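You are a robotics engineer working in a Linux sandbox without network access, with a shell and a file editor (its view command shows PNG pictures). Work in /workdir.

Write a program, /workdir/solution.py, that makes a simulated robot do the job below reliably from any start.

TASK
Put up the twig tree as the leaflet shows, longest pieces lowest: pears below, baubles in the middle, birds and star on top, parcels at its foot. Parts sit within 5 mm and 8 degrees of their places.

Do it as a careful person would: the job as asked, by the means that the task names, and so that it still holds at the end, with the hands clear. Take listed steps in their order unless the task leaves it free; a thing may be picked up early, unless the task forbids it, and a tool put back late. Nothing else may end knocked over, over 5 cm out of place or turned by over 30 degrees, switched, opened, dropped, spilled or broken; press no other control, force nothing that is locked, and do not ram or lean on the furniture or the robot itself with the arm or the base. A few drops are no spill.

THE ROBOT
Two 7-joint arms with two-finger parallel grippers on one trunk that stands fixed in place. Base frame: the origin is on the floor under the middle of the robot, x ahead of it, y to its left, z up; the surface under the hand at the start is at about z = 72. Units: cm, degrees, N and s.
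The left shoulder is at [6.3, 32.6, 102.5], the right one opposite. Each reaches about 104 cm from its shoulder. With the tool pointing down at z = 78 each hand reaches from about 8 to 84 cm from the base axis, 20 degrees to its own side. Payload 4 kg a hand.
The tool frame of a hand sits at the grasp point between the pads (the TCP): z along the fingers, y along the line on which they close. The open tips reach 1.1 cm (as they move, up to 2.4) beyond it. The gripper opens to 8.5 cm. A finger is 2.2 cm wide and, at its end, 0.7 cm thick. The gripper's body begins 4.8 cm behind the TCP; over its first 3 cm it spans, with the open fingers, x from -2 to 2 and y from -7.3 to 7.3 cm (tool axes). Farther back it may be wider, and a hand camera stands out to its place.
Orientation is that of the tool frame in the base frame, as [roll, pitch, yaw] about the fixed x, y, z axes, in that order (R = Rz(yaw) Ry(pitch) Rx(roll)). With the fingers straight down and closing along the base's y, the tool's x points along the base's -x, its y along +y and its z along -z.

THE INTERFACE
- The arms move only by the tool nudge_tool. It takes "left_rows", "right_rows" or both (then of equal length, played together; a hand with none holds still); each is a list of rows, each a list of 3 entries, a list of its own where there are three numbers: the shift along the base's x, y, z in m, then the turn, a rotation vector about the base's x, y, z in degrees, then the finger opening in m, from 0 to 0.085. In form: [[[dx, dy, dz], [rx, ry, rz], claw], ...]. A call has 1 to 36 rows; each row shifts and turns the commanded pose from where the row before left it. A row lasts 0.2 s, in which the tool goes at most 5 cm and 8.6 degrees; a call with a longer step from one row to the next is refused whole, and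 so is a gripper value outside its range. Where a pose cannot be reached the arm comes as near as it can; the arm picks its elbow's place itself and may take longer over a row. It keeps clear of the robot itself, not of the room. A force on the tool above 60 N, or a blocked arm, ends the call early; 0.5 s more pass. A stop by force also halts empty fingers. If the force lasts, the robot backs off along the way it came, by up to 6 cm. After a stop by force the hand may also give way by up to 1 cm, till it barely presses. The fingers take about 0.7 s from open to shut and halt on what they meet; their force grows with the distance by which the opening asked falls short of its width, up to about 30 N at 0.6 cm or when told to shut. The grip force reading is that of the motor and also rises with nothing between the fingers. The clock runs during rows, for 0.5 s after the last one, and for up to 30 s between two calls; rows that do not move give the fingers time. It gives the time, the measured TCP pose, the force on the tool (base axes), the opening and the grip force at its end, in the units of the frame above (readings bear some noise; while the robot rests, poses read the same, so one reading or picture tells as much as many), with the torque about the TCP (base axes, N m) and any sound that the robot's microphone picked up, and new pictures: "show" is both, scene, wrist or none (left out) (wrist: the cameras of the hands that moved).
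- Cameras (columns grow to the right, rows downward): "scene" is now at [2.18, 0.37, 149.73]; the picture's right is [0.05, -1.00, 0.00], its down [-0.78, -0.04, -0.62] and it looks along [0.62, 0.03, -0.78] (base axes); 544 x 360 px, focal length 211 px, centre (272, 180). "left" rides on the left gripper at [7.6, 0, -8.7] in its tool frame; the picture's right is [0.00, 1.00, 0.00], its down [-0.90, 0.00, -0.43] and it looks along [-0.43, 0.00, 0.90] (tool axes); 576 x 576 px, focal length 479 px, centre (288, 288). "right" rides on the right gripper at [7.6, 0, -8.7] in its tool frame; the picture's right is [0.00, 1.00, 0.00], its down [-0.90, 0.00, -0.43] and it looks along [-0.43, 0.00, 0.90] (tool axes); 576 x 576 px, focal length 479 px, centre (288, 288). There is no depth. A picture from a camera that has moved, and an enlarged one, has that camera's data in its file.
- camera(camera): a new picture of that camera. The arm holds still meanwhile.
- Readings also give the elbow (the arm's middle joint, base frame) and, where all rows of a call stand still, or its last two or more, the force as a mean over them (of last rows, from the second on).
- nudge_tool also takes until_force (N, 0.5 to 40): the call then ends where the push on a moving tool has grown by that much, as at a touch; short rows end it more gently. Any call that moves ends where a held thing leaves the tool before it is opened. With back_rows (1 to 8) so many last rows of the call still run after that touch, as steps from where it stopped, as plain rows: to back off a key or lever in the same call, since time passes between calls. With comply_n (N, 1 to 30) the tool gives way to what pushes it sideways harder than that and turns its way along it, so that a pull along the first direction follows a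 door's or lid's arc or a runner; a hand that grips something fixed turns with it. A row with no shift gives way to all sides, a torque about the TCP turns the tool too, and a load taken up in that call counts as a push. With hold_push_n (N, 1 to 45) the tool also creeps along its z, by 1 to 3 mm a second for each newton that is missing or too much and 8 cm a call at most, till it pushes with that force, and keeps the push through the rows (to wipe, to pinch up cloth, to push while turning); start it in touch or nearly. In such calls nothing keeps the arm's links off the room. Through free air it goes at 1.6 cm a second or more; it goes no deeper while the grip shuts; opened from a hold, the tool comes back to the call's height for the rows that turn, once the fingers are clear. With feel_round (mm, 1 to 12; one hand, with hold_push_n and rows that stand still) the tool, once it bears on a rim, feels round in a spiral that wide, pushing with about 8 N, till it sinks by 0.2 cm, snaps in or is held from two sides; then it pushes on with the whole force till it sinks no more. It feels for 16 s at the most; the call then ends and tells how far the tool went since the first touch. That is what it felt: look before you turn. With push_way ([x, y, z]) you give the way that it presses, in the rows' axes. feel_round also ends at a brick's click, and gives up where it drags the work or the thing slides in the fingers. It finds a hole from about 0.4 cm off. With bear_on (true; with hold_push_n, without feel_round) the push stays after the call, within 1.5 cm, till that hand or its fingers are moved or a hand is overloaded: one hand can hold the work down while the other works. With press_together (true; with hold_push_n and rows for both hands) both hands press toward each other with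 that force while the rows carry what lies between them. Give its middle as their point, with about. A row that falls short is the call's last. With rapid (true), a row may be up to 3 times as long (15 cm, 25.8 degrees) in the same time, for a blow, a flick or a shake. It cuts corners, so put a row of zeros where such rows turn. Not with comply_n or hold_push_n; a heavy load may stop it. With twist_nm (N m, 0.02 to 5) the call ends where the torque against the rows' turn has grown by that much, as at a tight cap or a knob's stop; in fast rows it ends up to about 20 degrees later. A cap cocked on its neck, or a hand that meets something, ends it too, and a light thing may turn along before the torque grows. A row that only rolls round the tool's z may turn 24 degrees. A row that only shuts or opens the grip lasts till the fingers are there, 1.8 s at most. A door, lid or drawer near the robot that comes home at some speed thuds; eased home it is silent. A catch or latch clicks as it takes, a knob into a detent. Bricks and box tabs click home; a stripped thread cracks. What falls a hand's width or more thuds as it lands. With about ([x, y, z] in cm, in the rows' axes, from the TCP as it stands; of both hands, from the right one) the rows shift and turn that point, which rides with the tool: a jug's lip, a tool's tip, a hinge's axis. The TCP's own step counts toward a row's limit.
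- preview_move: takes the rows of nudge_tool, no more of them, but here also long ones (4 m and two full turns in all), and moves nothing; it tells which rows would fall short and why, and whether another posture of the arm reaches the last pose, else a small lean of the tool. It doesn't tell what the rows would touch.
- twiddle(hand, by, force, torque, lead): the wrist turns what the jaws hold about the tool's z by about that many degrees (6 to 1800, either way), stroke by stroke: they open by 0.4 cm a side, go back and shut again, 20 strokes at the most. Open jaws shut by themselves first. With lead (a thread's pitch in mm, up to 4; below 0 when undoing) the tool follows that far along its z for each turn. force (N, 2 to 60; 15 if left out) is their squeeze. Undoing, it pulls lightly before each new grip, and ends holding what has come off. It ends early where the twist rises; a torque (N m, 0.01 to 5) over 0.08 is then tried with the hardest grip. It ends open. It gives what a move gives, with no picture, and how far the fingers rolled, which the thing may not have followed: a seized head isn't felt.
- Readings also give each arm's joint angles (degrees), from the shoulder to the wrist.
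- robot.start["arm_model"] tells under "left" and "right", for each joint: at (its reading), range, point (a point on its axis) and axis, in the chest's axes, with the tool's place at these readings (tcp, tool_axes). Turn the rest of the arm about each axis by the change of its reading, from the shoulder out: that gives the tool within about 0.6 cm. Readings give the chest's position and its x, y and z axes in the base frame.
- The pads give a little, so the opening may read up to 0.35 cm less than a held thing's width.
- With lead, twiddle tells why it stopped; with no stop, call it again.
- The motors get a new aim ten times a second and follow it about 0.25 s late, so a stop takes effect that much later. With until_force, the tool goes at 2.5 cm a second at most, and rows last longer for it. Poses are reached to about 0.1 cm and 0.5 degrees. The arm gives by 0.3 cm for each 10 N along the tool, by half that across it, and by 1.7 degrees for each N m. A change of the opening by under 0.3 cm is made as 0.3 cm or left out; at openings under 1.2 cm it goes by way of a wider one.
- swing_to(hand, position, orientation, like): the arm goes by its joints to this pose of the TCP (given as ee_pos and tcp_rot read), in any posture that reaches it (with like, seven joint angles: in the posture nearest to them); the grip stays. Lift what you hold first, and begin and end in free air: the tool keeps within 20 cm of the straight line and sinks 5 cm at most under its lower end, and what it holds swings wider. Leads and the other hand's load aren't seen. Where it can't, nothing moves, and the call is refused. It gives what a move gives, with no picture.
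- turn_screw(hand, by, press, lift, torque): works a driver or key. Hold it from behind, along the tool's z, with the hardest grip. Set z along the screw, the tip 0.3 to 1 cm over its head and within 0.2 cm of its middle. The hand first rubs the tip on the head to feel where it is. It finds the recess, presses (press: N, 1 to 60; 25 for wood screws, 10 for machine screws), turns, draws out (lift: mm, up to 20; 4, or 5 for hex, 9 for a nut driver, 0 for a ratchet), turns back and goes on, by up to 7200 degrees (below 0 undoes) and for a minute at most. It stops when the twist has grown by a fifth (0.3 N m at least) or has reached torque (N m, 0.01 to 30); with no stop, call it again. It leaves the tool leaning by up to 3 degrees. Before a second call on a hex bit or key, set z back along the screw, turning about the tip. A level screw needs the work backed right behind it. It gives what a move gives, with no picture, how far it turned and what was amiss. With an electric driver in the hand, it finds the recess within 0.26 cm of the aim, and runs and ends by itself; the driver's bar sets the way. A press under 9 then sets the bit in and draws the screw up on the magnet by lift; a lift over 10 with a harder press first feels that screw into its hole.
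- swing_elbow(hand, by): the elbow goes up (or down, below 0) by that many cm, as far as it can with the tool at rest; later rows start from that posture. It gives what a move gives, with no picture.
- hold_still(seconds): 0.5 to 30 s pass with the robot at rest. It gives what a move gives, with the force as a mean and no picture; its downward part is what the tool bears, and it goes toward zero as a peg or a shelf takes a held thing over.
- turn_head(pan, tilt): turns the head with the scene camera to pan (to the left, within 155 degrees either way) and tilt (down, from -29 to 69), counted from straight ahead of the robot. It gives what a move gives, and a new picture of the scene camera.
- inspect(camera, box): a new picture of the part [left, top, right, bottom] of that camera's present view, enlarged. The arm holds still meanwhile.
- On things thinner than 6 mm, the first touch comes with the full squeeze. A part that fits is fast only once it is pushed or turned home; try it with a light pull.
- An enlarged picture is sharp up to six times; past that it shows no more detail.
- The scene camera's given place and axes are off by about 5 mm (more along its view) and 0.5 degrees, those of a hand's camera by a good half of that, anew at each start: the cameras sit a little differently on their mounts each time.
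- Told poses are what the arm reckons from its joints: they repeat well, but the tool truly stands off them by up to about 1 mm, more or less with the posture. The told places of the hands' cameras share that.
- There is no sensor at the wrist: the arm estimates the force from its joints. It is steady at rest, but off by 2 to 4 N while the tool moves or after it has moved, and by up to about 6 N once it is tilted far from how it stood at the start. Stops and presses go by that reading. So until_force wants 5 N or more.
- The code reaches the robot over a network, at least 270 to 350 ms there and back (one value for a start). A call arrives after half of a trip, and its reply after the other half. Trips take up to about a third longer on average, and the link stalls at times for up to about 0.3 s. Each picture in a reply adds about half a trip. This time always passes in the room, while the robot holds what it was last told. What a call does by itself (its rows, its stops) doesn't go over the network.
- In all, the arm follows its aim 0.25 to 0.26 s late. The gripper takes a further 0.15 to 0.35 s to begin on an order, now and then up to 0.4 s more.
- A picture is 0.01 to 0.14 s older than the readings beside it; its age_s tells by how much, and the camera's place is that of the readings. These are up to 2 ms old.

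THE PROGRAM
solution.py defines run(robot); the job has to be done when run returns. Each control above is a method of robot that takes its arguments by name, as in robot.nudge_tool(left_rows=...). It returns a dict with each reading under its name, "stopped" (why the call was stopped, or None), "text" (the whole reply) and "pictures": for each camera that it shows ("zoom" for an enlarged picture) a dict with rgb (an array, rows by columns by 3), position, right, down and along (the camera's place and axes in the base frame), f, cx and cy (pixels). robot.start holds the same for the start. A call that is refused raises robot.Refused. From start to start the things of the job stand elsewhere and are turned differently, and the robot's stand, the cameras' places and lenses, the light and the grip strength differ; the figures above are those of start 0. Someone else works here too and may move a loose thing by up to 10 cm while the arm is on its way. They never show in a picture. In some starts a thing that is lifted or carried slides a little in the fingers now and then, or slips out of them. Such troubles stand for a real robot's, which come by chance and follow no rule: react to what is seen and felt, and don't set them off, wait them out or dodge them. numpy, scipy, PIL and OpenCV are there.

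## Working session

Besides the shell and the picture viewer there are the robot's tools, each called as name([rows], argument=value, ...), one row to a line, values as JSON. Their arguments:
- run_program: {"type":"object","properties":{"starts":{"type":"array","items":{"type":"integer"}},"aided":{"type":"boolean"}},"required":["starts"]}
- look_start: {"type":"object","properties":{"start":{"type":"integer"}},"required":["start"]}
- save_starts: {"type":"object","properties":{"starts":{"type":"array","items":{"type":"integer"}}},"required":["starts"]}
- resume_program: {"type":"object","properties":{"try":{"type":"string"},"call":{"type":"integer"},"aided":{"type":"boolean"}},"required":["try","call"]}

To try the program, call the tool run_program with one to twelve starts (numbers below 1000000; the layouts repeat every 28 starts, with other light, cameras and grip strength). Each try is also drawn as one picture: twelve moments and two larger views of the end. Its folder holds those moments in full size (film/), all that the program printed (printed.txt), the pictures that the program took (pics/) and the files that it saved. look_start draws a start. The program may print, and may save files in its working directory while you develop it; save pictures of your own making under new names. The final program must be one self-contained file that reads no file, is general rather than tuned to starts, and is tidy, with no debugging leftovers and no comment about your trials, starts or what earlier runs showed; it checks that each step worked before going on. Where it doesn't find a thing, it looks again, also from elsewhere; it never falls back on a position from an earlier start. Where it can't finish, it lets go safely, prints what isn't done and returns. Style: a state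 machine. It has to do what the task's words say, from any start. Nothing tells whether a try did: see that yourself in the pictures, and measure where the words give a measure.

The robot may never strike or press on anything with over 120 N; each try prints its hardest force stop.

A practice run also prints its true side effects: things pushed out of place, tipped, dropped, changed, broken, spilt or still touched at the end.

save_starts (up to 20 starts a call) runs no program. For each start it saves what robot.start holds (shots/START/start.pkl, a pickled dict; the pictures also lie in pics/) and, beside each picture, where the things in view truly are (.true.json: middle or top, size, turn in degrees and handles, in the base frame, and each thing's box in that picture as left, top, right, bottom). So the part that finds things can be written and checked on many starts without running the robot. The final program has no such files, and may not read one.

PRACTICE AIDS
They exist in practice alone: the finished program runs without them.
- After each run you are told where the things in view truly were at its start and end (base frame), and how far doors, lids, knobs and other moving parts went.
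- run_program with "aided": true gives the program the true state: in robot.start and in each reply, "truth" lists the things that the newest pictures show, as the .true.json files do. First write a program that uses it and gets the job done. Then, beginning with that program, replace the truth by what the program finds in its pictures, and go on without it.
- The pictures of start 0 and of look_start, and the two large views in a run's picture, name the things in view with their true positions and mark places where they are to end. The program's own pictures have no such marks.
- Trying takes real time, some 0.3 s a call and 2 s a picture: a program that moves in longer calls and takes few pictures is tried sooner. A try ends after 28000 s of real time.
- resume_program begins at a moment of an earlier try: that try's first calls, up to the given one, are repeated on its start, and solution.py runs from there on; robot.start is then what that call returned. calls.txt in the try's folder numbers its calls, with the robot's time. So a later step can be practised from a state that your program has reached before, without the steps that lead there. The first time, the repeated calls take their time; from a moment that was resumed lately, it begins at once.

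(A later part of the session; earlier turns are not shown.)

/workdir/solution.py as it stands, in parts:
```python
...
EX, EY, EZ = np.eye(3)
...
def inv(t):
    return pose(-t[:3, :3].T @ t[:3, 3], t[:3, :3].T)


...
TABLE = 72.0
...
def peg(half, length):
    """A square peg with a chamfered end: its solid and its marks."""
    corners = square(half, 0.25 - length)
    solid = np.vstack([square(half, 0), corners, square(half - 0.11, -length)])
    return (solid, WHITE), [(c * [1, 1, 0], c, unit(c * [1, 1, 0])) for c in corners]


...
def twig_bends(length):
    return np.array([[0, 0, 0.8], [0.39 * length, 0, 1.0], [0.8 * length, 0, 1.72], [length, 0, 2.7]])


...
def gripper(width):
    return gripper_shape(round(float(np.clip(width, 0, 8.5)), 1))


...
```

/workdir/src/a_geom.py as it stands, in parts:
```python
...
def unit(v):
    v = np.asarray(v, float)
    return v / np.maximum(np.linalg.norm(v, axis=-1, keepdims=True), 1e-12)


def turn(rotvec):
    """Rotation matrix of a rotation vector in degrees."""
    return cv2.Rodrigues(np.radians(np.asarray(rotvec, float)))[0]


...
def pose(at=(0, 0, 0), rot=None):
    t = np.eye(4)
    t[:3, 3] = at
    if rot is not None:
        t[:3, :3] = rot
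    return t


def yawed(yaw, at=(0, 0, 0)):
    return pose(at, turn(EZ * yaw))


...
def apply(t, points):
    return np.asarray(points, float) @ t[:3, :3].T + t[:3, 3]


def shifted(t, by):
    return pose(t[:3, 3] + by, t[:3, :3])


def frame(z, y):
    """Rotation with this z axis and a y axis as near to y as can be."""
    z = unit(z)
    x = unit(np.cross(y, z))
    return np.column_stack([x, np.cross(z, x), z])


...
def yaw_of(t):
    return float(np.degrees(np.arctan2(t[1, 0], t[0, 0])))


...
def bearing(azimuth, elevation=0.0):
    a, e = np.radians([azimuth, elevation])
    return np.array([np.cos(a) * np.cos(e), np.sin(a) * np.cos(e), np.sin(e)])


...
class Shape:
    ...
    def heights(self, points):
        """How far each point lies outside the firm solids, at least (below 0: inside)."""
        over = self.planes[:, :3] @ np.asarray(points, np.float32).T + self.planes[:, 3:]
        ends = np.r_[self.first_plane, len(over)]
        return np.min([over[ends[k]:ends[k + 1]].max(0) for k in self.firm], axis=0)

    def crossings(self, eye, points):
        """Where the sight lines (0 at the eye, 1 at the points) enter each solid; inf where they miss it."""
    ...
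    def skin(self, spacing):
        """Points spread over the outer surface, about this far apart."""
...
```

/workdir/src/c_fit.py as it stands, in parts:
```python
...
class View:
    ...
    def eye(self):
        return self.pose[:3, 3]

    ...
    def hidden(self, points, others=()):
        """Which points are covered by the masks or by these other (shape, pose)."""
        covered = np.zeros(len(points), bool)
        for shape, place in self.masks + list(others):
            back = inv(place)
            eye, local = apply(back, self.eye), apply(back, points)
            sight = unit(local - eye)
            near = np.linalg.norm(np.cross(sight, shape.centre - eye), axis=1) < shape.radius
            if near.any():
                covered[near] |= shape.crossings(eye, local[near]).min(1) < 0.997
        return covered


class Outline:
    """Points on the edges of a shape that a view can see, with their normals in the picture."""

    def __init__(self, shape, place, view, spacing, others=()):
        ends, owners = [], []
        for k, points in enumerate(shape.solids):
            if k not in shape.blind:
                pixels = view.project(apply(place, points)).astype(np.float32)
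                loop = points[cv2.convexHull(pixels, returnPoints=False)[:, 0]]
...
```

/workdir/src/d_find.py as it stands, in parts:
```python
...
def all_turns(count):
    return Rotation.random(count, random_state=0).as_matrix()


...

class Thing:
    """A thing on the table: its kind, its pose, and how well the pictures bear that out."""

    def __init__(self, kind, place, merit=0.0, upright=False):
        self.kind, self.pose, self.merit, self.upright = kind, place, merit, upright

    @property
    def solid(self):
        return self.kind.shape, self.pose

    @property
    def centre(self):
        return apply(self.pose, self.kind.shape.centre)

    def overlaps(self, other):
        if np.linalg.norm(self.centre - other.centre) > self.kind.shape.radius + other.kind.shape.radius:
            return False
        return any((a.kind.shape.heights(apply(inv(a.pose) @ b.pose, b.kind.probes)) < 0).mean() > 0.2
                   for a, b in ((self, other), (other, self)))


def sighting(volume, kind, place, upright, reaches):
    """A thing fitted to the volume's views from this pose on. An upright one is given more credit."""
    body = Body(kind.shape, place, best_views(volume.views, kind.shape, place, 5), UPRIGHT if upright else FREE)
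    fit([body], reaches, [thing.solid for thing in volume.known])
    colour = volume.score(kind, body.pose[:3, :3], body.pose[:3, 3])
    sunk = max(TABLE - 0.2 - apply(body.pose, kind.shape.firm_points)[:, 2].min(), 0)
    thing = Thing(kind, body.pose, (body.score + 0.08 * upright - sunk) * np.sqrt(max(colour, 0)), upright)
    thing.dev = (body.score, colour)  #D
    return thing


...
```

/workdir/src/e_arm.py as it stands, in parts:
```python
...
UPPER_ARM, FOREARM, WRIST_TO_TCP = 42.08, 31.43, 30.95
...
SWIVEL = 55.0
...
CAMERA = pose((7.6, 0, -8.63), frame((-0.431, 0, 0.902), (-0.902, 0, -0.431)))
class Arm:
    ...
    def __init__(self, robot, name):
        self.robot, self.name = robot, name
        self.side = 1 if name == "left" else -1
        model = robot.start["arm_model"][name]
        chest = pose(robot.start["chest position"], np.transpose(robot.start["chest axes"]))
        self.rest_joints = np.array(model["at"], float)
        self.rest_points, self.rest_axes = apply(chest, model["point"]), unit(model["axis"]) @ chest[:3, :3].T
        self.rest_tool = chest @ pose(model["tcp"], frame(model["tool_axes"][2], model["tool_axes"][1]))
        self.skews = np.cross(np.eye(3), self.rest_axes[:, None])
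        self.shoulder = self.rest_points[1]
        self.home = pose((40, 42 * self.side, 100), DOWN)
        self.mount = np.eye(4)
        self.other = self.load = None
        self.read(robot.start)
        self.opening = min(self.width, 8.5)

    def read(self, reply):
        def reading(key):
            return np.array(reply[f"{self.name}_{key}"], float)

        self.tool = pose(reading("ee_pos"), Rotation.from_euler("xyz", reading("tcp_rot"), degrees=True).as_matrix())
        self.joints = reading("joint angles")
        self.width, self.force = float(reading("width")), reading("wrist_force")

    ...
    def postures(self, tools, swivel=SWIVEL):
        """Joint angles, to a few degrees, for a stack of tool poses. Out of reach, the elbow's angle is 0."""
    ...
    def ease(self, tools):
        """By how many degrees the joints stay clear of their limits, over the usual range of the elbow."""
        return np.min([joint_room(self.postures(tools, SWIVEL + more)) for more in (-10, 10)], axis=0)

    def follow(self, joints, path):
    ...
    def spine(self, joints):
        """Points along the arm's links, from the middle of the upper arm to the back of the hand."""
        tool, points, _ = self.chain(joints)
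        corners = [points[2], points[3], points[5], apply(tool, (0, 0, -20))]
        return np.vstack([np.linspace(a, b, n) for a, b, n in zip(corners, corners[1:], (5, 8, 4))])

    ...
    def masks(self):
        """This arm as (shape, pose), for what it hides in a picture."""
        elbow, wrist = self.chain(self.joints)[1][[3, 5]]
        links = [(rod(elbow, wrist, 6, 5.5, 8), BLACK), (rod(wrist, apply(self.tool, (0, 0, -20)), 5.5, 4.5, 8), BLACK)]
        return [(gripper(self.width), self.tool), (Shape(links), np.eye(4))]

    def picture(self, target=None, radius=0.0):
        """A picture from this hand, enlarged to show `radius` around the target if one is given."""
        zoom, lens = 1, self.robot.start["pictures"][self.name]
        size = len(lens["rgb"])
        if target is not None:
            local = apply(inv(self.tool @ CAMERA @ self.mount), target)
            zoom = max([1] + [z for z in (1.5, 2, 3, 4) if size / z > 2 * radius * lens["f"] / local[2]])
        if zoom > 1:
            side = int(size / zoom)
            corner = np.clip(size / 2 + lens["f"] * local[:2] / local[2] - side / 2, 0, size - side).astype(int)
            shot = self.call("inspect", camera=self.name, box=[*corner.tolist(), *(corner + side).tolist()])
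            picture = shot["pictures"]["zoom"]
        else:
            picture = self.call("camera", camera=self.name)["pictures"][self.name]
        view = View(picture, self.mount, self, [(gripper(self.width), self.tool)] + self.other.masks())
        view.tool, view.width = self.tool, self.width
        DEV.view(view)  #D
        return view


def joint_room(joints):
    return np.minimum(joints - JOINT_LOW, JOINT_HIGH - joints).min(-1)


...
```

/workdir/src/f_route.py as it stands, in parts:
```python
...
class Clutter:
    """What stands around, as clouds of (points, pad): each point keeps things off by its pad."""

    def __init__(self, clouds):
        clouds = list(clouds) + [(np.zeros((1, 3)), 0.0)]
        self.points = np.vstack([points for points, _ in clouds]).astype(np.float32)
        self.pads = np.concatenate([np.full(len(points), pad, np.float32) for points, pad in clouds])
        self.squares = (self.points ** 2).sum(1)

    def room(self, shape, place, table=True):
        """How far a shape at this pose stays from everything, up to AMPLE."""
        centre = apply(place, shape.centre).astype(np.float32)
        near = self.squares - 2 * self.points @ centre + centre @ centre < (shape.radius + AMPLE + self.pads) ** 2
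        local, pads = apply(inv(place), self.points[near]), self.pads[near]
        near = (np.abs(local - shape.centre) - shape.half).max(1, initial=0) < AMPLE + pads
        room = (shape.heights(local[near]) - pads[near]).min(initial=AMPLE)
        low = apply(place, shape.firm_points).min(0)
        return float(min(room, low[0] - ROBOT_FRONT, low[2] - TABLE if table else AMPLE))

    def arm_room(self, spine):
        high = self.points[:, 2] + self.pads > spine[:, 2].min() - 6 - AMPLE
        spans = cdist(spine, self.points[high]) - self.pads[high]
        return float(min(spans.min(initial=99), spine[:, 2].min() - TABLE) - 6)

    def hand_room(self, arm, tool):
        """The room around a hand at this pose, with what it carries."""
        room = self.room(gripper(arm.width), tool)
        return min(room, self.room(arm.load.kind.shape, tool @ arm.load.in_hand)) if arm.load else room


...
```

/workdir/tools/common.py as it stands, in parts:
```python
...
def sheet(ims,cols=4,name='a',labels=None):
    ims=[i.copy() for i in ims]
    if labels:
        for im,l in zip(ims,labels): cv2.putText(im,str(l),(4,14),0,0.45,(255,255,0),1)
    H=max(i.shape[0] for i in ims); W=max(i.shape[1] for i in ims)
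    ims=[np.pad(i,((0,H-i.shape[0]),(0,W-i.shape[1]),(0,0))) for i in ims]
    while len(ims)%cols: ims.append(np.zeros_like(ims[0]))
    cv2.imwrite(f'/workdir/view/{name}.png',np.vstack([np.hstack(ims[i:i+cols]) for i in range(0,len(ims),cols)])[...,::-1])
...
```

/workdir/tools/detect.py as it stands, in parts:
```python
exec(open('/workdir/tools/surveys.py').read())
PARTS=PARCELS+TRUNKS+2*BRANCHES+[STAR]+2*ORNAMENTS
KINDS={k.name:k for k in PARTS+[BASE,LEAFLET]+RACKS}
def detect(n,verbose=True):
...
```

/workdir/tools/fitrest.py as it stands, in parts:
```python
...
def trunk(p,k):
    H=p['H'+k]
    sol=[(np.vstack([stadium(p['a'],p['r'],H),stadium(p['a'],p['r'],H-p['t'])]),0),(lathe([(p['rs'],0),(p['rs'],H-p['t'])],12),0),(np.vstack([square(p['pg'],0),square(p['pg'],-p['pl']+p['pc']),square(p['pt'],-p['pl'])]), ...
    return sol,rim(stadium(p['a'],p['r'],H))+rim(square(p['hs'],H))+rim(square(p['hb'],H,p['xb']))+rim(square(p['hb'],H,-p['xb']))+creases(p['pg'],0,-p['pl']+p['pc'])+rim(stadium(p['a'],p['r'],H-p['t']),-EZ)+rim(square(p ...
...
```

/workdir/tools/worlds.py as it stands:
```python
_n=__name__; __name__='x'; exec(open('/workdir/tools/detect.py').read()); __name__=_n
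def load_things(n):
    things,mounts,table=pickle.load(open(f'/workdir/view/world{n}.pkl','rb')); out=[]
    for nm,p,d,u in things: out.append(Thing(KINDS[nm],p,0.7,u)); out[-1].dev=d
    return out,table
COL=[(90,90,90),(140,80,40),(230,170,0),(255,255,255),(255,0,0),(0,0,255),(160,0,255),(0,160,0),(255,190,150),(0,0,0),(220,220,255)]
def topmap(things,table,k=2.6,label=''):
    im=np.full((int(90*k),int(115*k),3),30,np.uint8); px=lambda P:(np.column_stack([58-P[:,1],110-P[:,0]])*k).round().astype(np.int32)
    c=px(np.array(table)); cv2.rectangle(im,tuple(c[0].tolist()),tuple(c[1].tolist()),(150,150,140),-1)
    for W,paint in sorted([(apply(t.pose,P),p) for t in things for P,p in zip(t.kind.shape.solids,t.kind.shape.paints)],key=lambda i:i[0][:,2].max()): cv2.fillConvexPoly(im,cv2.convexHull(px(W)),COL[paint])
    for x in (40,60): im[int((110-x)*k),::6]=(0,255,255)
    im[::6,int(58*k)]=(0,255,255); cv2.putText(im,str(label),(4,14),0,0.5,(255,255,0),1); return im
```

```bash
cd /workdir && cat > src/g_scene.py <<'E'
# ---------------------------------------------------------------------------
# What is known about the table.
# ---------------------------------------------------------------------------

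PARTS = [step.kind for step in leaflet_steps()[1:]]
UNSURVEYED = np.array(list(itertools.product(range(28, 108, 4), (-67, 67), range(74, 102, 4))), float)


class Thing:
    """A thing: its kind, its pose, and how well the pictures bear that out. While it is held, its pose is stale."""

    def __init__(self, kind, place, merit=0.0, upright=False):
        self.kind, self.pose, self.merit, self.upright = kind, place, merit, upright

    @property
    def solid(self):
        return self.kind.shape, self.pose

    @property
    def centre(self):
        return apply(self.pose, self.kind.shape.centre)

    @property
    def cloud(self):
        spacing = 2.0 if self.kind is LEAFLET else 0.7 if self.kind.flat else 0.45
        return apply(self.pose, self.kind.shape.skin(spacing)), 1.5 if self.kind is LEAFLET else 0.05

    def overlaps(self, other):
        if np.linalg.norm(self.centre - other.centre) > self.kind.shape.radius + other.kind.shape.radius:
            return False
        return any((a.kind.shape.heights(apply(inv(a.pose) @ b.pose, b.kind.probes)) < 0).mean() > 0.2
                   for a, b in ((self, other), (other, self)))

    def settle(self):
        """Sets it on the table top, or down into the holder, if it seems to be about there."""
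        above = apply(self.pose, self.kind.shape.firm_points)[:, 2].min() - TABLE
        if self.upright and abs(self.pose[2, 3] - RACK_TOP) < 0.25:
            self.pose = shifted(self.pose, (RACK_TOP - self.pose[2, 3]) * EZ)
        elif above < 0.3:
            self.pose = shifted(self.pose, -above * EZ)


class Scene:
    """The things that rest on the table, and the steps with the parts that have been seated."""

    def __init__(self):
        self.table, self.things, self.steps = None, [], leaflet_steps()

    @property
    def base(self):
        return self.steps[0].part

    @property
    def tree(self):
        return [step.part for step in self.steps if step.part]

    @property
    def loose(self):
        return [thing for thing in self.things if not thing.kind.flat and thing not in self.tree]

    def open_steps(self):
        """The steps that may be taken next."""
        waiting = [step for step in self.steps if not step.part]
        return [step for step in waiting if step.stage == waiting[0].stage]

    def solids(self, without=()):
        return [thing.solid for thing in self.things if thing not in without]

    def clutter(self, without=(), more=()):
        return Clutter([thing.cloud for thing in self.things if thing not in without] + [(UNSURVEYED, 0.0), *more])

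    def clouds_to_come(self, stage):
        """The parts that are not yet on the tree, but will be before this stage is over."""
        return [Thing(step.kind, step.place).cloud for step in self.steps if not step.part and step.stage <= stage]

    def move_tree(self, motion):
        for part in self.tree:
            part.pose = motion @ part.pose
E
python3 - <<'E'
p='/workdir/src/d_find.py'; s=open(p).read()
i=s.index('class Thing:'); j=s.index('def sighting(')
s=s[:i]+s[j:]
open(p,'w').write(s)

p='/workdir/src/e_arm.py'; s=open(p).read()
s=s.replace('''        """By how many degrees the joints stay clear of their limits, over the usual range of the elbow."""
        return np.min([joint_room(self.postures(tools, SWIVEL + more)) for more in (-10, 10)], axis=0)
''','''        """By how many degrees the joints stay clear of their limits over the usual range of the elbow;
        less where the wrist comes near the robot's trunk."""
        wrist = tools[..., :2, 3] - WRIST_TO_TCP * tools[..., :2, 2]
        rooms = [joint_room(self.postures(tools, SWIVEL + more)) for more in (-10, 10)]
        return np.min(rooms + [3 * (np.linalg.norm(wrist, axis=-1) - 27), 3 * (wrist[..., 0] - 14)], axis=0)
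''')
s=s.replace('''    def picture(self''','''    def clouds(self, tool=None):
        """This arm and its load as something to keep clear of: as it stands, or at another pose."""
        joints, tool = (self.joints, self.tool) if tool is None else (self.postures(tool), tool)
        clouds = [(self.spine(joints), 7.0), (apply(tool, gripper(np.ceil(self.width)).skin(1.2)), 0.5)]
        return clouds + [(apply(tool @ inv(self.hold.tool), self.load.kind.shape.skin(0.45)), 0.3)] if self.load else clouds

    def picture(self''')
s=s.replace("self.other = self.load = None","self.other = self.load = self.hold = None")
open(p,'w').write(s)
p='/workdir/src/f_route.py'; s=open(p).read()
s=s.replace("tool @ arm.load.in_hand","tool @ inv(arm.hold.tool)")
open(p,'w').write(s)

p='/workdir/src/c_fit.py'; s=open(p).read()
i=s.index("        covered = np.zeros(len(points), bool)\n        for shape, place in self.masks"); j=s.index("class Outline:")
s=s[:i]+'''        return hidden_from(self.eye, points, self.masks + list(others))


def hidden_from(eye, points, solids):
    """Which points these (shape, pose) hide from the eye."""
    covered = np.zeros(len(points), bool)
    sight = unit(points - eye)
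    for shape, place in solids:
        near = np.linalg.norm(np.cross(sight, apply(place, shape.centre) - eye), axis=1) < shape.radius
        if near.any():
            back = inv(place)
            covered[near] |= shape.crossings(apply(back, eye), apply(back, points[near])).min(1) < 0.997
    return covered


'''+s[j:]
open(p,'w').write(s)
E
cat > src/h_plan.py <<'E'
# ---------------------------------------------------------------------------
# Choosing holds, meeting places, viewpoints and free spots. Costs are in no unit; inf means "not possible".
# ---------------------------------------------------------------------------

STANDOFF, LIFT = 7.0, 4.5


def ranked(costs, surcharge, limit=1500):
    """Yields (cost, index), the cheapest first. The slow surcharge is worked out only where it may matter."""
    waiting = []
    for k in np.argsort(costs)[:min(limit, np.isfinite(costs).sum())]:
        while waiting and waiting[0][0] <= costs[k]:
            yield heapq.heappop(waiting)
        total = costs[k] + surcharge(k)
        if np.isfinite(total):
            heapq.heappush(waiting, (total, k))
    yield from sorted(waiting)


def backed(tools, by):
    return tools @ pose((0, 0, -by))


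def shortfall(room, least, plenty, weight):
    """The cost of having less than plenty of room."""
    return np.where(room < least, np.inf, weight * np.maximum(plenty - room, 0) / (plenty - least))


def poise(arm, tools):
    """The cost of the arm's posture at these poses and a little way back from them."""
    ease = np.minimum(arm.ease(tools), arm.ease(backed(tools, STANDOFF)))
    tilt = np.degrees(np.arccos(np.clip(-tools[..., 2, 2], -1, 1)))
    return shortfall(ease, 1, 18, 2.0) + (tilt / 50) ** 2


def arm_crowding(arm, tool, clutter):
    return shortfall(clutter.arm_room(arm.spine(arm.postures(tool))), 1.5, 4, 1.0)


class Berths:
    """How an arm can have its hand on a thing in a given place, by each of some holds."""

    def __init__(self, arm, kind, place, holds, clutter, dislike):
        self.arm, self.holds, self.clutter, self._best = arm, holds, clutter, {}
        self.tools = place @ kind.twins @ np.array([hold.tool for hold in holds])[:, None]
        self.costs = poise(arm, self.tools) + dislike(arm, self.tools)
        for k, hold in enumerate(holds):
            points = np.vstack([gripper(hold.width).points, gripper(hold.gape).points])
            lows = self.tools[k, :, 2, :3] @ points.T + self.tools[k, :, 2, 3:] - 0.7 * (points[:, 2] < -0.5)
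            self.costs[k] += shortfall(lows.min(1) - TABLE, 0.1, 0.3, 0.5)
        self.bounds = self.costs.min(1)

    def crowding(self, tool, hold):
        cost, hand = 0.0, gripper(hold.gape)
        for passed, weight in ((tool, 2.0), (backed(tool, 2.5), 0.5), (shifted(tool, LIFT / 2 * EZ), 0.5),
                               (shifted(tool, LIFT * EZ), 0.5), (backed(tool, STANDOFF), 0.5)):
            cost += shortfall(self.clutter.room(hand, passed, table=False), 0.15, 0.9, weight)
            if np.isinf(cost):
                return cost
        return cost + arm_crowding(self.arm, tool, self.clutter)

    def best(self, k):
        """The least cost for a hold, and the tool's pose that has it."""
        if k not in self._best:
            options = ranked(self.costs[k], lambda twin: self.crowding(self.tools[k, twin], self.holds[k]))
            cost, twin = next(options, (np.inf, 0))
            self._best[k] = cost, self.tools[k, twin]
        return self._best[k]


def good_holds(*berths):
    """Yields (cost, index) of the holds that serve at all of these berths, the best first."""
    def surcharge(k):
        extra = 0.0
        for berth in berths:
            extra += berth.best(k)[0] - berth.bounds[k] if np.isfinite(extra) else 0
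        return extra

    return ranked(sum(berth.bounds for berth in berths) + [hold.cost for hold in berths[0].holds], surcharge)


class Pick(NamedTuple):
    cost: float
    arm: Arm = None
    thing: Thing = None
    hold: Hold = None


class Exchange(NamedTuple):
    """A hand-over: the holds of the giver and of the taker, and the thing's pose as they meet."""

    cost: float
    given: Hold = None
    taken: Hold = None
    place: np.ndarray = None


def cheapest(options, none):
    return min(options, key=lambda option: option.cost, default=none)


class Planner:
    """Weighs the ways to do things in a scene. It dislikes the hand poses that have led to trouble."""

    def __init__(self, scene, arms):
        self.scene, self.arms, self.failed = scene, arms, []

    def dislike(self, arm, tools):
        cost = np.zeros(tools.shape[:-2])
        for failed_arm, tool in self.failed:
            if failed_arm is arm:
                near = np.linalg.norm(tools[..., :3, 3] - tool[:3, 3], axis=-1) < 8
                cost += 1.5 * near * ((tools[..., :3, :3] * tool[:3, :3]).sum((-1, -2)) > 2.8)
        return cost

    def berths(self, arm, kind, place, holds, clutter):
        return Berths(arm, kind, place, holds, clutter, self.dislike)

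    def picks(self, arm, thing, holds, clutter, *further):
        """Yields the ways to pick a thing up by holds that also serve at the further berths."""
        start = self.berths(arm, thing.kind, thing.pose, holds, clutter)
        for cost, k in good_holds(start, *further):
            yield Pick(cost, arm, thing, holds[k]._replace(tool=inv(thing.pose) @ start.best(k)[1]))

    def any_pick(self, thing):
        clutter = self.scene.clutter([thing])
        return cheapest((next(self.picks(arm, thing, thing.kind.holds, clutter), Pick(np.inf)) for arm in self.arms), None)

    def pick_for(self, thing, step, more=()):
        """The best way to pick a thing up for a step: to seat it with the same hand, or else to hand it over."""
        clutter, firm = self.scene.clutter([thing], more), [hold for hold in thing.kind.holds if hold.firm]
        seats = {arm: self.berths(arm, step.kind, step.place, firm, clutter) for arm in self.arms}
        options = [next(self.picks(arm, thing, firm, clutter, seats[arm]), Pick(np.inf)) for arm in self.arms]
        if cheapest(options, None).cost > 5:
            for arm in self.arms:
                picks = list(itertools.islice(self.picks(arm, thing, thing.kind.holds, clutter), 60))
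                found = self.exchange(arm, thing.kind, [pick.hold._replace(cost=pick.cost) for pick in picks],
                                      seats[arm.other], clutter)
                options.append(Pick(found.cost + 1.5, arm, thing, found.given))
        return cheapest(options, None)

    def seating(self, arm, step):
        """The cost of seating what the arm holds, and the tool's pose for it."""
        if not arm.hold.firm:
            return np.inf, None
        return self.berths(arm, step.kind, step.place, [arm.hold], self.scene.clutter()).best(0)

    def handing(self, arm, step):
        """The best way to hand what the arm holds to the other, for a step."""
        clutter, firm = self.scene.clutter(), [hold for hold in step.kind.holds if hold.firm]
        seat = self.berths(arm.other, step.kind, step.place, firm, clutter)
        return self.exchange(arm, step.kind, [arm.hold._replace(cost=0)], seat, clutter)

    def exchange(self, giver, kind, givens, seat, clutter):
        """The best hand-over from one of the given holds to one that serves at the seat."""
        @functools.cache
        def giving_hand(k):
            return Clutter([(apply(givens[k].tool, gripper(givens[k].width + 0.6).skin(0.6)), 0.0)], free=True)

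        def closeness(index):
            k, taken = pairs[index]
            rooms = (giving_hand(k).room(gripper(taken.gape), backed(taken.tool, by)) for by in (0, 2, 4))
            return shortfall(min(rooms), 0.2, 0.8, 2.0)

        takens = [seat.holds[k]._replace(cost=cost, tool=twin @ seat.holds[k].tool)
                  for cost, k in itertools.islice(good_holds(seat), 80 if givens else 0) for twin in kind.twins]
        pairs = [(k, taken) for k, given in enumerate(givens) for taken in takens
                 if -0.9 < given.tool[:3, 2] @ taken.tool[:3, 2] < 0.35]
        costs = np.array([givens[k].cost + taken.cost for k, taken in pairs])
        options = []
        for cost, index in itertools.islice(ranked(costs, closeness, 900), 12):
            given, taken = givens[pairs[index][0]], pairs[index][1]
            extra, place = self.meeting(giver, given, taken, clutter)
            options.append(Exchange(cost + extra / 2, given, taken, place))
            if extra < 3:
                break
        return cheapest(options, Exchange(np.inf))

    def meeting(self, giver, given, taken, clutter):
        """The cost and the pose of the best place for a thing between two hands with these holds."""
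        def crowding(k):
            spines = [arm.spine(arm.postures(tools[k])) for arm, tools, _ in hands]
            cost = shortfall(cdist(*spines).min(), 16, 22, 1.0)
            for arm, tools, hold in hands:
                cost += arm_crowding(arm, tools[k], clutter) + sum(
                    shortfall(clutter.room(gripper(hold.gape), backed(tools[k], by)), 2.9, 3, 0) for by in (0, STANDOFF))
            return cost

        spots = np.random.default_rng(0).uniform((36, -25, 86), (58, 25, 104), (6000, 3))
        giving = np.tile(np.eye(4), (len(spots), 1, 1))
        giving[:, :3, :3], giving[:, :3, 3] = all_turns(len(spots)), spots
        giving = giving[giving[:, 1, 2] * giver.side < 0]
        hands = [(giver, giving, given), (giver.other, giving @ inv(given.tool) @ taken.tool, taken)]
        costs = sum(poise(arm, tools) + self.dislike(arm, tools) for arm, tools, _ in hands)
        costs += 0.04 * (giving[:, 2, 3] - 86) + shortfall(hands[1][1][:, 1, 2] * giver.side, 0, 0.3, 0.5)
        cost, k = next(ranked(costs, crowding, 200), (np.inf, 0))
        return cost, giving[k] @ inv(given.tool)

    def viewpoints(self, arm, points, eyes, costs, others=()):
        """Yields the tool's poses that show these points from one of the eyes, which have these costs; best first."""
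        def surcharge(k):
            cost = shortfall(clutter.room(gripper(arm.width), tools[k]), 2.0, 3.0, 1.0) + arm_crowding(arm, tools[k], clutter)
            if np.isinf(cost):
                return cost
            return cost + shortfall(1 - hidden_from(cameras[k, :3, 3], points, solids).mean(), 0.3, 1.0, 4.0)

        clutter = self.scene.clutter(more=arm.other.clouds())
        solids = self.scene.solids(others) + arm.other.masks()
        rolls = np.array([yawed(roll) for roll in range(0, 360, 30)])
        cameras = np.array([pose(eye, frame(points.mean(0) - eye, EZ + 0.01 * EX)) for eye in eyes])
        cameras = (cameras[:, None] @ rolls).reshape(-1, 4, 4)
        tools = cameras @ inv(CAMERA)
        costs = np.repeat(costs, len(rolls)) + shortfall(arm.ease(tools), 6, 25, 1.5) + self.dislike(arm, tools)
        costs += 0.01 * np.linalg.norm(tools[:, :3, 3] - arm.tool[:3, 3], axis=1)
        costs += 0.15 * (3 - (tools[:, :3, :3] * arm.tool[:3, :3]).sum((1, 2)))
        return (tools[k] for _, k in ranked(costs, surcharge, 500))
E
python3 - <<'E'
p='/workdir/src/f_route.py'; s=open(p).read()
s=s.replace('''    """What stands around, as clouds of (points, pad): each point keeps things off by its pad."""

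    def __init__(self, clouds):
        clouds = list(clouds) + [(np.zeros((1, 3)), 0.0)]
''','''    """What stands around, as clouds of (points, pad): each point keeps things off by its pad.
    Unless it is `free`, the table and the robot's trunk count as well."""

    def __init__(self, clouds, free=False):
        self.free = free
''')
s=s.replace('''        low = apply(place, shape.firm_points).min(0)
''','''        if self.free:
            return float(room)
        low = apply(place, shape.firm_points).min(0)
''')
open(p,'w').write(s)
p='/workdir/tools/detect.py'; s=open(p).read()
s=s.replace("PARTS=PARCELS+TRUNKS+2*BRANCHES+[STAR]+2*ORNAMENTS\n","")
open(p,'w').write(s)
E
cat > tools/plantest.py <<'E'
exec(open('/workdir/tools/worlds.py').read())
def scene_of(n):
    sc=Scene(); sc.things,sc.table=load_things(n)
    for t in sc.things: t.settle()
    sc.steps[0].part=[t for t in sc.things if t.kind is BASE][0]
    for a in ARMS.values(): a.tool=a.home; a.joints=a.postures(a.home)
    return sc,Planner(sc,list(ARMS.values()))
def short(k): return k.name.split()[0][0]+k.name.split()[-1][:2]
if __name__=='__main__':
  for n in map(int,sys.argv[1:]):
    sc,pl=scene_of(n); t0=time.time(); out=[]
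    while sc.open_steps():
        st=sc.open_steps()[0]
        ps=[pl.pick_for(t,st) for t in sc.loose if t.kind is st.kind]
        if not ps: t=Thing(st.kind,st.place); sc.things.append(t); st.part=t; continue
        p=cheapest(ps,None); t=p.thing or [t for t in sc.loose if t.kind is st.kind][0]
        if np.isinf(p.cost):
            firm=[h for h in st.kind.holds if h.firm]; cl=sc.clutter([t])
            seat=min(next(good_holds(pl.berths(a,st.kind,st.place,firm,cl)),(np.inf,))[0] for a in pl.arms)
            out.append(f"{short(st.kind)}:XX(p{pl.any_pick(t).cost:.0f},s{seat:.0f})")
        elif p.cost>3.5: out.append(f"{short(st.kind)}:{p.cost:.0f}{'' if p.hold.firm else 'h'}")
        t.pose=st.place; st.part=t
    print(n,sc.base.pose[:2,3].round(0),f'{time.time()-t0:.0f}s',*out,flush=True)
E
time python3 tools/plantest.py 0 1 16
```

```text
0 [65. 13.] 5s mbr:XX(p4,s2) sbr:7h sbr:XX(p2,s2) sst:XX(p2,s0)
1 [43.  7.] 4s mbr:XX(pinf,s1) sbr:7h sbr:8h
16 [74. 10.] 10s rpa:XX(p0,sinf) lbr:8h mbr:XX(p0,s2) spi:5 sbr:7h sbr:XX(p3,s3) sst:XX(pinf,s1) bba:XX(p1,s1) bbi:4 bbi:XX(p0,s2)
real	0m20.995s
user	0m20.831s
sys	0m0.128s
```

```bash
cd /workdir && python3 - <<'E'
p='/workdir/src/b_kit.py'; s=open(p).read()
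i=s.index('def stem_holds'); j=s.index('def branch_holds')
s=s[:i]+'''def stem_holds(heights, width):
    """Holds on the round stem of a trunk piece or of the star, and on its peg."""
    holds = [pinches((0, 0, z), bearing(yaw), width, (0.6, 0.35), cost=2.0) for z in heights for yaw in (0, 45, 90, 135)]
    holds += [pinches((0, 0, z), axis, 1.0, (0.6, 0.35), cost=0.8, firm=False) for z in (-0.8, -1.25) for axis in (EX, EY)]
    return sum(holds, [])


def trunk_holds(height):
    return pinches((0, 0, height - 0.8), EY, 1.92, (0.8, 0.5)) + stem_holds(np.arange(0.3, height - 2.5, 0.8), 1.84)


def star_holds():
    return (pinches((0, 0, 4.4), EY, 1.2, (2.0, 1.6)) + pinches((0, 0, 5.88), EX, 4.18, (0.9, 0.6), cost=1.0)
            + stem_holds((1.0, 1.7), 1.2))


'''+s[j:]
open(p,'w').write(s)
E
cat > /tmp/t.py <<'E'
_m=__name__; __name__='x'; exec(open('/workdir/tools/plantest.py').read())
def dbg(n,name):
    sc,pl=scene_of(n)
    for t in sc.loose:
        if t.kind.name!=name: continue
        cl=sc.clutter([t]); print(n,name,t.pose[:3,3],t.pose[2,:3],round(yaw_of(t.pose)))
        st=[s for s in sc.steps if s.kind is t.kind][0]; firm=[h for h in t.kind.holds if h.firm]
        for a in pl.arms:
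            b=pl.berths(a,t.kind,t.pose,t.kind.holds,cl); print(' ',a.name,'finite',np.isfinite(b.bounds).sum(),'poise',np.isfinite(poise(a,b.tools)).sum())
            ps=list(itertools.islice(pl.picks(a,t,t.kind.holds,cl),60))
            for p in ps[:3]: print('    ',round(p.cost,1),p.hold.width,apply(p.hold.tool,(0,0,2)),p.hold.tool[:3,2],p.hold.tool[:3,1])
            e=pl.exchange(a,t.kind,[p.hold._replace(cost=p.cost) for p in ps],pl.berths(a.other,t.kind,st.place,firm,cl),cl); print('   n',len(ps),'exch',e.cost)
dbg(0,'medium branch'); dbg(0,'short branch'); dbg(1,'medium branch')
E
python3 /tmp/t.py
```

```text
0 medium branch [85.824 40.052 72.761] [ 0.199 -0.98  -0.019] -157
  left finite 8 poise 98
     4.1 0.7 [3.498 0.075 1.339] [-0.679  0.707 -0.199] [-0.281  0.     0.96 ]
     4.1 0.7 [3.498 0.075 1.339] [-0.679  0.707 -0.199] [ 0.281 -0.    -0.96 ]
     4.2 0.7 [ 3.634 -0.067  1.379] [-0.679  0.707 -0.199] [-0.281  0.     0.96 ]
   n 4 exch 5.58436966370712
  right finite 0 poise 0
   n 0 exch inf
0 medium branch [46.52  17.992 73.516] [-0.491 -0.456  0.742] -110
  left finite 60 poise 180
     0.3 1.3 [ 0.071 -0.     0.729] [ 0.707 -0.    -0.707] [-0.  1.  0.]
     0.3 1.3 [ 0.071 -0.     0.729] [ 0.707 -0.    -0.707] [ 0. -1. -0.]
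     0.6 1.3 [ 0.087 -0.     0.75 ] [ 0.866 -0.    -0.5  ] [-0.  1.  0.]
   n 60 exch inf
  right finite 31 poise 64
     0.4 1.3 [ 0.026 -0.     0.703] [ 0.259 -0.    -0.966] [-0.  1.  0.]
     0.4 1.3 [ 0.026 -0.     0.703] [ 0.259 -0.    -0.966] [ 0. -1. -0.]
     0.7 1.3 [-0.  -0.   0.7] [-0. -0. -1.] [-0.  1.  0.]
   n 30 exch inf
0 short branch [67.45  30.252 72.712] [0.136 0.991 0.001] -57
  left finite 16 poise 108
     1.5 0.7 [ 2.439 -0.106  1.36 ] [ 0. -1. -0.] [-0.394  0.     0.919]
     1.5 0.7 [ 2.439 -0.106  1.36 ] [ 0. -1. -0.] [ 0.394 -0.    -0.919]
     1.6 0.7 [ 2.414 -0.102  1.349] [-0.238 -0.966 -0.102] [-0.394  0.     0.919]
   n 16 exch 3.9659367623460047
  right finite 0 poise 36
   n 0 exch inf
0 short branch [77.544 22.746 72.736] [ 0.147  0.989 -0.015] -64
  left finite 14 poise 108
     1.5 0.7 [ 2.439 -0.106  1.36 ] [ 0. -1. -0.] [-0.394  0.     0.919]
     1.5 0.7 [ 2.439 -0.106  1.36 ] [ 0. -1. -0.] [ 0.394 -0.    -0.919]
     1.5 0.6 [ 0.     0.092 -1.45 ] [ 0. -1. -0.] [-1.  0.  0.]
   n 13 exch 4.141290034969722
  right finite 0 poise 36
   n 0 exch inf
1 medium branch [71.271 26.911 74.2  ] [-0.001  0.001  1.   ] -90
  left finite 98 poise 116
     1.5 0.7 [ 3.57  -0.     1.254] [ 0.  0. -1.] [ 0. -1.  0.]
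     1.5 0.7 [ 3.57  -0.     1.254] [ 0.  0. -1.] [-0.  1. -0.]
     1.6 0.7 [ 3.597 -0.     1.258] [ 0.259  0.    -0.966] [ 0. -1.  0.]
   n 41 exch inf
  right finite 0 poise 12
   n 0 exch inf
1 medium branch [74.702  1.722 73.477] [-0.49  -0.496  0.717] -135
  left finite 0 poise 54
   n 0 exch inf
  right finite 2 poise 66
   n 0 exch inf
```

```bash
cd /workdir && python3 - <<'E'
p='/workdir/src/b_kit.py'; s=open(p).read()
i=s.index('def branch_holds'); j=s.index('def ornament_holds')
s=s[:i]+'''def branch_holds(length):
    holds = pinches((0, 0, 0.8), EY, 1.3, (0.5, 0.3), (0, -0.3, 0.3, -0.6, 0.6))
    for axis in (EX, EY):
        holds += pinches((0, 0, -1.1), axis, 0.6, (0.5, 0.3), (0, -0.45, 0.45), 0.5, False)
    bends = twig_bends(length)
    for a, b in zip(bends, bends[1:3]):
        for roll in range(0, 180, 30):
            holds += pinches((a + b) / 2, turn(roll * unit(b - a)) @ EY, 0.7, (0.65, 0.4), (0, -0.5, 0.5), 0.5, False)
    return holds


'''+s[j:]
s=s.replace('''    across = unit(np.cross(axis, (0.0, 1.0, 0.0) if abs(axis[1]) < 0.5 else EX))
''','''    across = unit(np.cross(axis, EZ if abs(axis[2]) < 0.9 else EY))
''')
open(p,'w').write(s)
p='/workdir/src/h_plan.py'; s=open(p).read()
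i=s.index('        for k, hold in enumerate(holds):\n            points'); j=s.index('        self.bounds =')
s=s[:i]+'''        widths = np.array([hold.width for hold in holds])
        for width in np.unique(widths):
            points = np.unique(np.vstack([gripper(width).points, gripper(width + GAPE).points]), axis=0)
            ups = self.tools[widths == width][:, :, 2]
            lows = ups[..., :3] @ points.T + ups[..., 3:] - 0.7 * (points[:, 2] < -0.5)
            self.costs[widths == width] += shortfall(lows.min(-1) - TABLE, 0.1, 0.35, 0.8)
'''+s[j:]
s=s.replace("shortfall(self.clutter.room(hand, passed, table=False), 0.15, 0.9, weight)","shortfall(self.clutter.room(hand, passed, table=False), 0.12, 0.8, weight)")
s=s.replace("((tool, 2.0), (backed(tool, 2.5), 0.5),","((tool, 0.8), (backed(tool, 1), 1.0), (backed(tool, 3), 0.5),")
open(p,'w').write(s)
p='/workdir/src/b_kit.py'; s=open(p).read()
s=s.replace("return self.width + 1.4","return self.width + GAPE").replace("class Hold(NamedTuple):","GAPE = 1.4\n\n\nclass Hold(NamedTuple):")
open(p,'w').write(s)
E
cat >> tools/plantest.py <<'E'
E
sed -i 's/^    sc,pl=scene_of(n); t0=time.time(); out=\[\]/    sc,pl=scene_of(n); t0=time.time(); out=[]\n    out+=[f"NOPICK {short(t.kind)} {t.pose[:2,3].round(0)}" for t in sc.loose if np.isinf(pl.any_pick(t).cost)]/' tools/plantest.py; cat tools/all.sh; time bash tools/all.sh tools/plantest.py
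```

```text
(python3 $1 $(seq 0 2 27) > /tmp/a.txt 2>&1 & python3 $1 $(seq 1 2 27) > /tmp/b.txt 2>&1; wait); cat /tmp/a.txt /tmp/b.txt | sort -n | cut -c1-${2:-220}
0 [65. 13.] 8s lpi:5 mbr:6h sbr:6h sbr:XX(p1,s1)
1 [43.  7.] 7s mbr:XX(p3,s1) sbr:5h sbr:5h
2 [58. -1.] 6s NOPICK sbr [75. 12.] mbr:4h sbr:5h sbr:XX(pinf,s1)
3 [47. -8.] 6s NOPICK bba [ 80. -31.] mbr:5h sbr:5h sbr:6h bba:XX(pinf,s0)
4 [67.  5.] 7s mbr:4h mbr:XX(p2,s1) sbr:6h sbr:XX(p2,s1) sst:7
5 [68.  3.] 5s NOPICK bbi [ 52. -16.] NOPICK sbr [83. 27.] mbr:XX(p3,s1) mbr:XX(p1,s1) sbr:5h sbr:XX(pinf,s1) bbi:XX(pinf,s0)
6 [65.  3.] 5s NOPICK mbr [57. 19.] mbr:6h mbr:XX(pinf,s1) sbr:6h sbr:10h sst:7 bbi:XX(p0,s0) bbi:XX(p0,s0)
7 [71. -6.] 5s mbr:XX(p5,s1) sbr:6h sbr:7h bbi:4
8 [61. -1.] 5s mbr:XX(p1,s1) sbr:5h sbr:5h
9 [61.  2.] 4s mbr:XX(p2,s1) sbr:6h sbr:XX(pinf,s1) bba:4
10 [61. 11.] 4s mbr:XX(p1,s1) sbr:6h sbr:6h
11 [69.  9.] 9s mbr:5h mbr:7 sbr:5h ppe:5
12 [59.  6.] 7s lbr:5h lbr:6h mbr:4h mbr:XX(p2,s1) sbr:5h sbr:5h
13 [58. -6.] 7s lbr:XX(p1,s1) mbr:XX(p2,s1) sbr:5h sbr:5h
14 [72.  6.] 7s mbr:XX(p1,s1) sbr:5h sbr:5h ppe:XX(p1,sinf) bbi:4
15 [61.  9.] 4s mbr:4h sbr:5h sbr:XX(pinf,s1)
16 [74. 10.] 11s NOPICK sst [80. -1.] rpa:XX(p0,sinf) lbr:6h mbr:XX(p0,s1) spi:4 sbr:6h sbr:XX(p2,s2) sst:XX(pinf,s1) bba:XX(p1,s1) bbi:4 bbi:XX(p0,s2)
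17 [57.  8.] 6s lbr:XX(pinf,s1) mbr:6h sbr:5h
18 [73. -9.] 10s mbr:6h sbr:5h sbr:XX(p1,s1) sst:7 ppe:XX(p0,sinf)
19 [71.  3.] 5s NOPICK mbr [81. 28.] NOPICK sbr [97. 26.] mbr:XX(pinf,s1) sbr:6h sbr:XX(pinf,s1) sst:4
20 [67. -5.] 8s lbr:4h mbr:5h sbr:5h sbr:7h sst:XX(pinf,s0)
21 [60. -7.] 6s mbr:5h sbr:5h sbr:5h
22 [61. 15.] 5s sbr:6h sbr:5h
23 [63.  2.] 10s lbr:XX(p1,s1) mbr:7h sbr:5h sbr:8h ppe:4
24 [52. -0.] 5s mbr:4h sbr:5h
25 [65.  7.] 6s mbr:XX(p1,s1) sbr:5h sbr:7h
26 [59. -1.] 5s NOPICK bbi [ 59. -29.] lbr:XX(p3,s1) mbr:5 mbr:5h sbr:6h sbr:6h
27 [63. -7.] 7s mbr:5h sbr:5h sbr:9h
real	1m34.156s
user	2m59.813s
sys	0m1.838s
```

```bash
cd /workdir && python3 - <<'E'
p='/workdir/src/b_kit.py'; s=open(p).read()
s=s.replace("for a, b in zip(bends, bends[1:3]):","for a, b in zip(bends[1:], bends[2:]):")
s=s.replace('''def ornament_holds(height, width):
    return pinches((0, 0, height), EY, width, (height - 0.4, height - 0.6), (0, -0.4, 0.4))
''','''def ornament_holds(height, width, skews=(0,)):
    return sum((pinches((0, 0, height), bearing(90 + skew), width, (height - 0.4, height - 0.6), (0, -0.4, 0.4),
                        abs(skew) / 20) for skew in skews), [])
''').replace("ornament_holds(1.0, 2.1)","ornament_holds(1.0, 2.1, (0, -25, 25))")
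open(p,'w').write(s)
E
cat > /tmp/t.py <<'E'
_m=__name__; __name__='x'; exec(open('/workdir/tools/plantest.py').read())
ims=[]
for n,xy in [(5,(52,-16)),(26,(59,-29)),(3,(80,-31)),(2,(75,12)),(5,(83,27)),(6,(57,19)),(16,(80,-1)),(19,(81,28)),(19,(97,26)),(7,(97,26))]:
    sc,pl=scene_of(n); k=9; im=topmap(sc.things,sc.table,k); cx,cy=int((58-xy[1])*k),int((110-xy[0])*k)
    ims.append(np.pad(im,((120,120),(120,120),(0,0)))[cy:cy+240,cx:cx+240])
sheet(ims,5)
E
python3 /tmp/t.py
```

```text
(no output)
```

View /workdir/view/a.png

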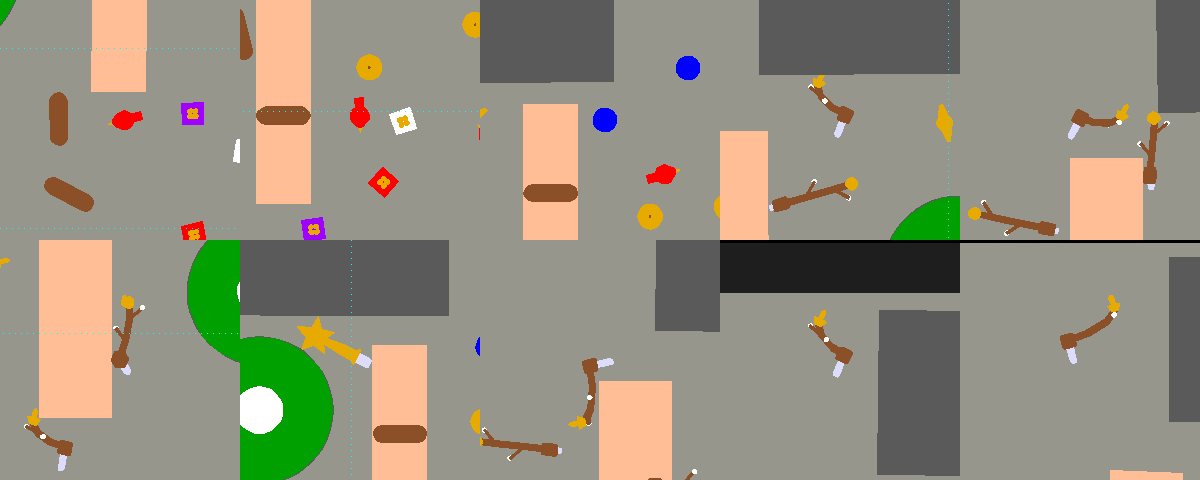

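```bash
cd /workdir && cat > /tmp/t.py <<'E'
_m=__name__; __name__='x'; exec(open('/workdir/tools/plantest.py').read())
for n,xy in [(5,(52,-16)),(26,(59,-29)),(3,(80,-31)),(2,(75,12)),(5,(83,27)),(6,(57,19)),(16,(80,-1)),(19,(81,28)),(19,(97,26))]:
    sc,pl=scene_of(n); t=min(sc.loose,key=lambda t:np.linalg.norm(t.pose[:2,3]-xy)); print(n,t.kind.name,pl.any_pick(t).cost)
    near=[o for o in sc.things if o is not t and np.linalg.norm(o.centre-t.centre)<o.kind.shape.radius+20]; cls=[Clutter([o.cloud],True) for o in near]
    rows=[]
    for a in pl.arms:
        b=pl.berths(a,t.kind,t.pose,t.kind.holds,sc.clutter([t])); idx=np.argwhere(np.isfinite(b.costs))
        for h,w in idx[np.random.default_rng(0).permutation(len(idx))[:150]]:
            T=b.tools[h,w]; H=b.holds[h]; r=[min(c.room(gripper(H.gape),p) for p in (T,backed(T,3),shifted(T,LIFT*EZ))) for c in cls]; k=np.argmin(r)
            rows.append((r[k],f"{a.name} {near[k].kind.name} room {r[k]:.2f} tight {cls[k].room(gripper(H.width+0.7),T):.2f} w{H.width} z{T[:3,2].round(1)} y{T[:3,1].round(1)} ease {a.ease(T):.0f} arm {sc.clutter([t]).arm_room(a.spine(a.postures(T))):.1f}"))
    print('  ',len(rows),*[r[1] for r in sorted(rows,reverse=True)[:2]],sep='\n     ')
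E
python3 /tmp/t.py
```

```text
5 bird 3.13004848101802
  
     220
     right trunk holder room 0.22 tight 0.47 w2.1 z[ 0.2 -0.2 -1. ] y[0.8 0.6 0. ] ease 33 arm 17.4
     right trunk holder room 0.22 tight 0.47 w2.1 z[ 0.2 -0.2 -1. ] y[-0.8 -0.6 -0. ] ease 30 arm 17.4
26 bird 2.8357036477288355
  
     150
     right white parcel room 0.31 tight 0.32 w2.1 z[ 0.2  0.1 -1. ] y[-0.5  0.9 -0. ] ease 23 arm 17.5
     right white parcel room 0.31 tight 0.32 w2.1 z[ 0.2  0.1 -1. ] y[ 0.5 -0.9  0. ] ease 30 arm 17.5
3 bauble inf
  
     154
     right leaflet room 0.03 tight 0.21 w2.6 z[ 0.1  0.2 -1. ] y[-0.9  0.5  0. ] ease 22 arm 8.1
     right leaflet room 0.03 tight 0.21 w2.6 z[ 0.1  0.2 -1. ] y[ 0.9 -0.5 -0. ] ease 22 arm 8.1
2 short branch inf
  
     18
     right leaflet room -0.17 tight 0.04 w0.7 z[ 0.3  0.3 -0.9] y[ 0.7 -0.7 -0. ] ease 6 arm 8.5
     left leaflet room -0.17 tight 0.04 w0.7 z[ 0.3  0.3 -0.9] y[-0.7  0.7  0. ] ease 30 arm 8.9
5 short branch inf
  
     18
     left branch rack room -0.17 tight 0.11 w0.7 z[ 0.4  0.1 -0.9] y[0.9 0.  0.4] ease 29 arm 10.2
     left branch rack room -0.17 tight 0.11 w0.7 z[ 0.4  0.1 -0.9] y[-0.9 -0.  -0.4] ease 42 arm 10.2
6 medium branch inf
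  
     110
     left branch rack room -0.48 tight -0.48 w1.3 z[ 0.4 -0.4 -0.8] y[-0.  -0.9  0.5] ease 8 arm 14.8
     left branch rack room -0.48 tight -0.48 w1.3 z[ 0.4 -0.4 -0.8] y[ 0.   0.9 -0.5] ease 8 arm 14.8
16 star inf
  
     4
     right long trunk piece room -1.13 tight -1.13 w1.0 z[ 0.1  0.4 -0.9] y[-0.9  0.5  0.1] ease 16 arm 7.7
     right long trunk piece room -1.13 tight -1.13 w1.0 z[ 0.1  0.4 -0.9] y[-0.9  0.5  0.1] ease 16 arm 7.7
19 medium branch inf
  
     29
     left branch rack room -0.39 tight -0.44 w0.7 z[ 0.1 -0.1 -1. ] y[-0.1 -1.   0.1] ease 35 arm 12.4
     left branch rack room -0.39 tight -0.44 w0.7 z[ 0.1 -0.1 -1. ] y[ 0.1  1.  -0.1] ease 9 arm 12.4
19 short branch inf
  
     2
     left leaflet room -2.48 tight -2.28 w0.7 z[ 0.7  0.1 -0.7] y[ 0.6 -0.7  0.4] ease 11 arm -0.1
     left leaflet room -2.68 tight -2.68 w0.7 z[ 0.7  0.1 -0.7] y[-0.6  0.7 -0.4] ease 11 arm -0.1
```

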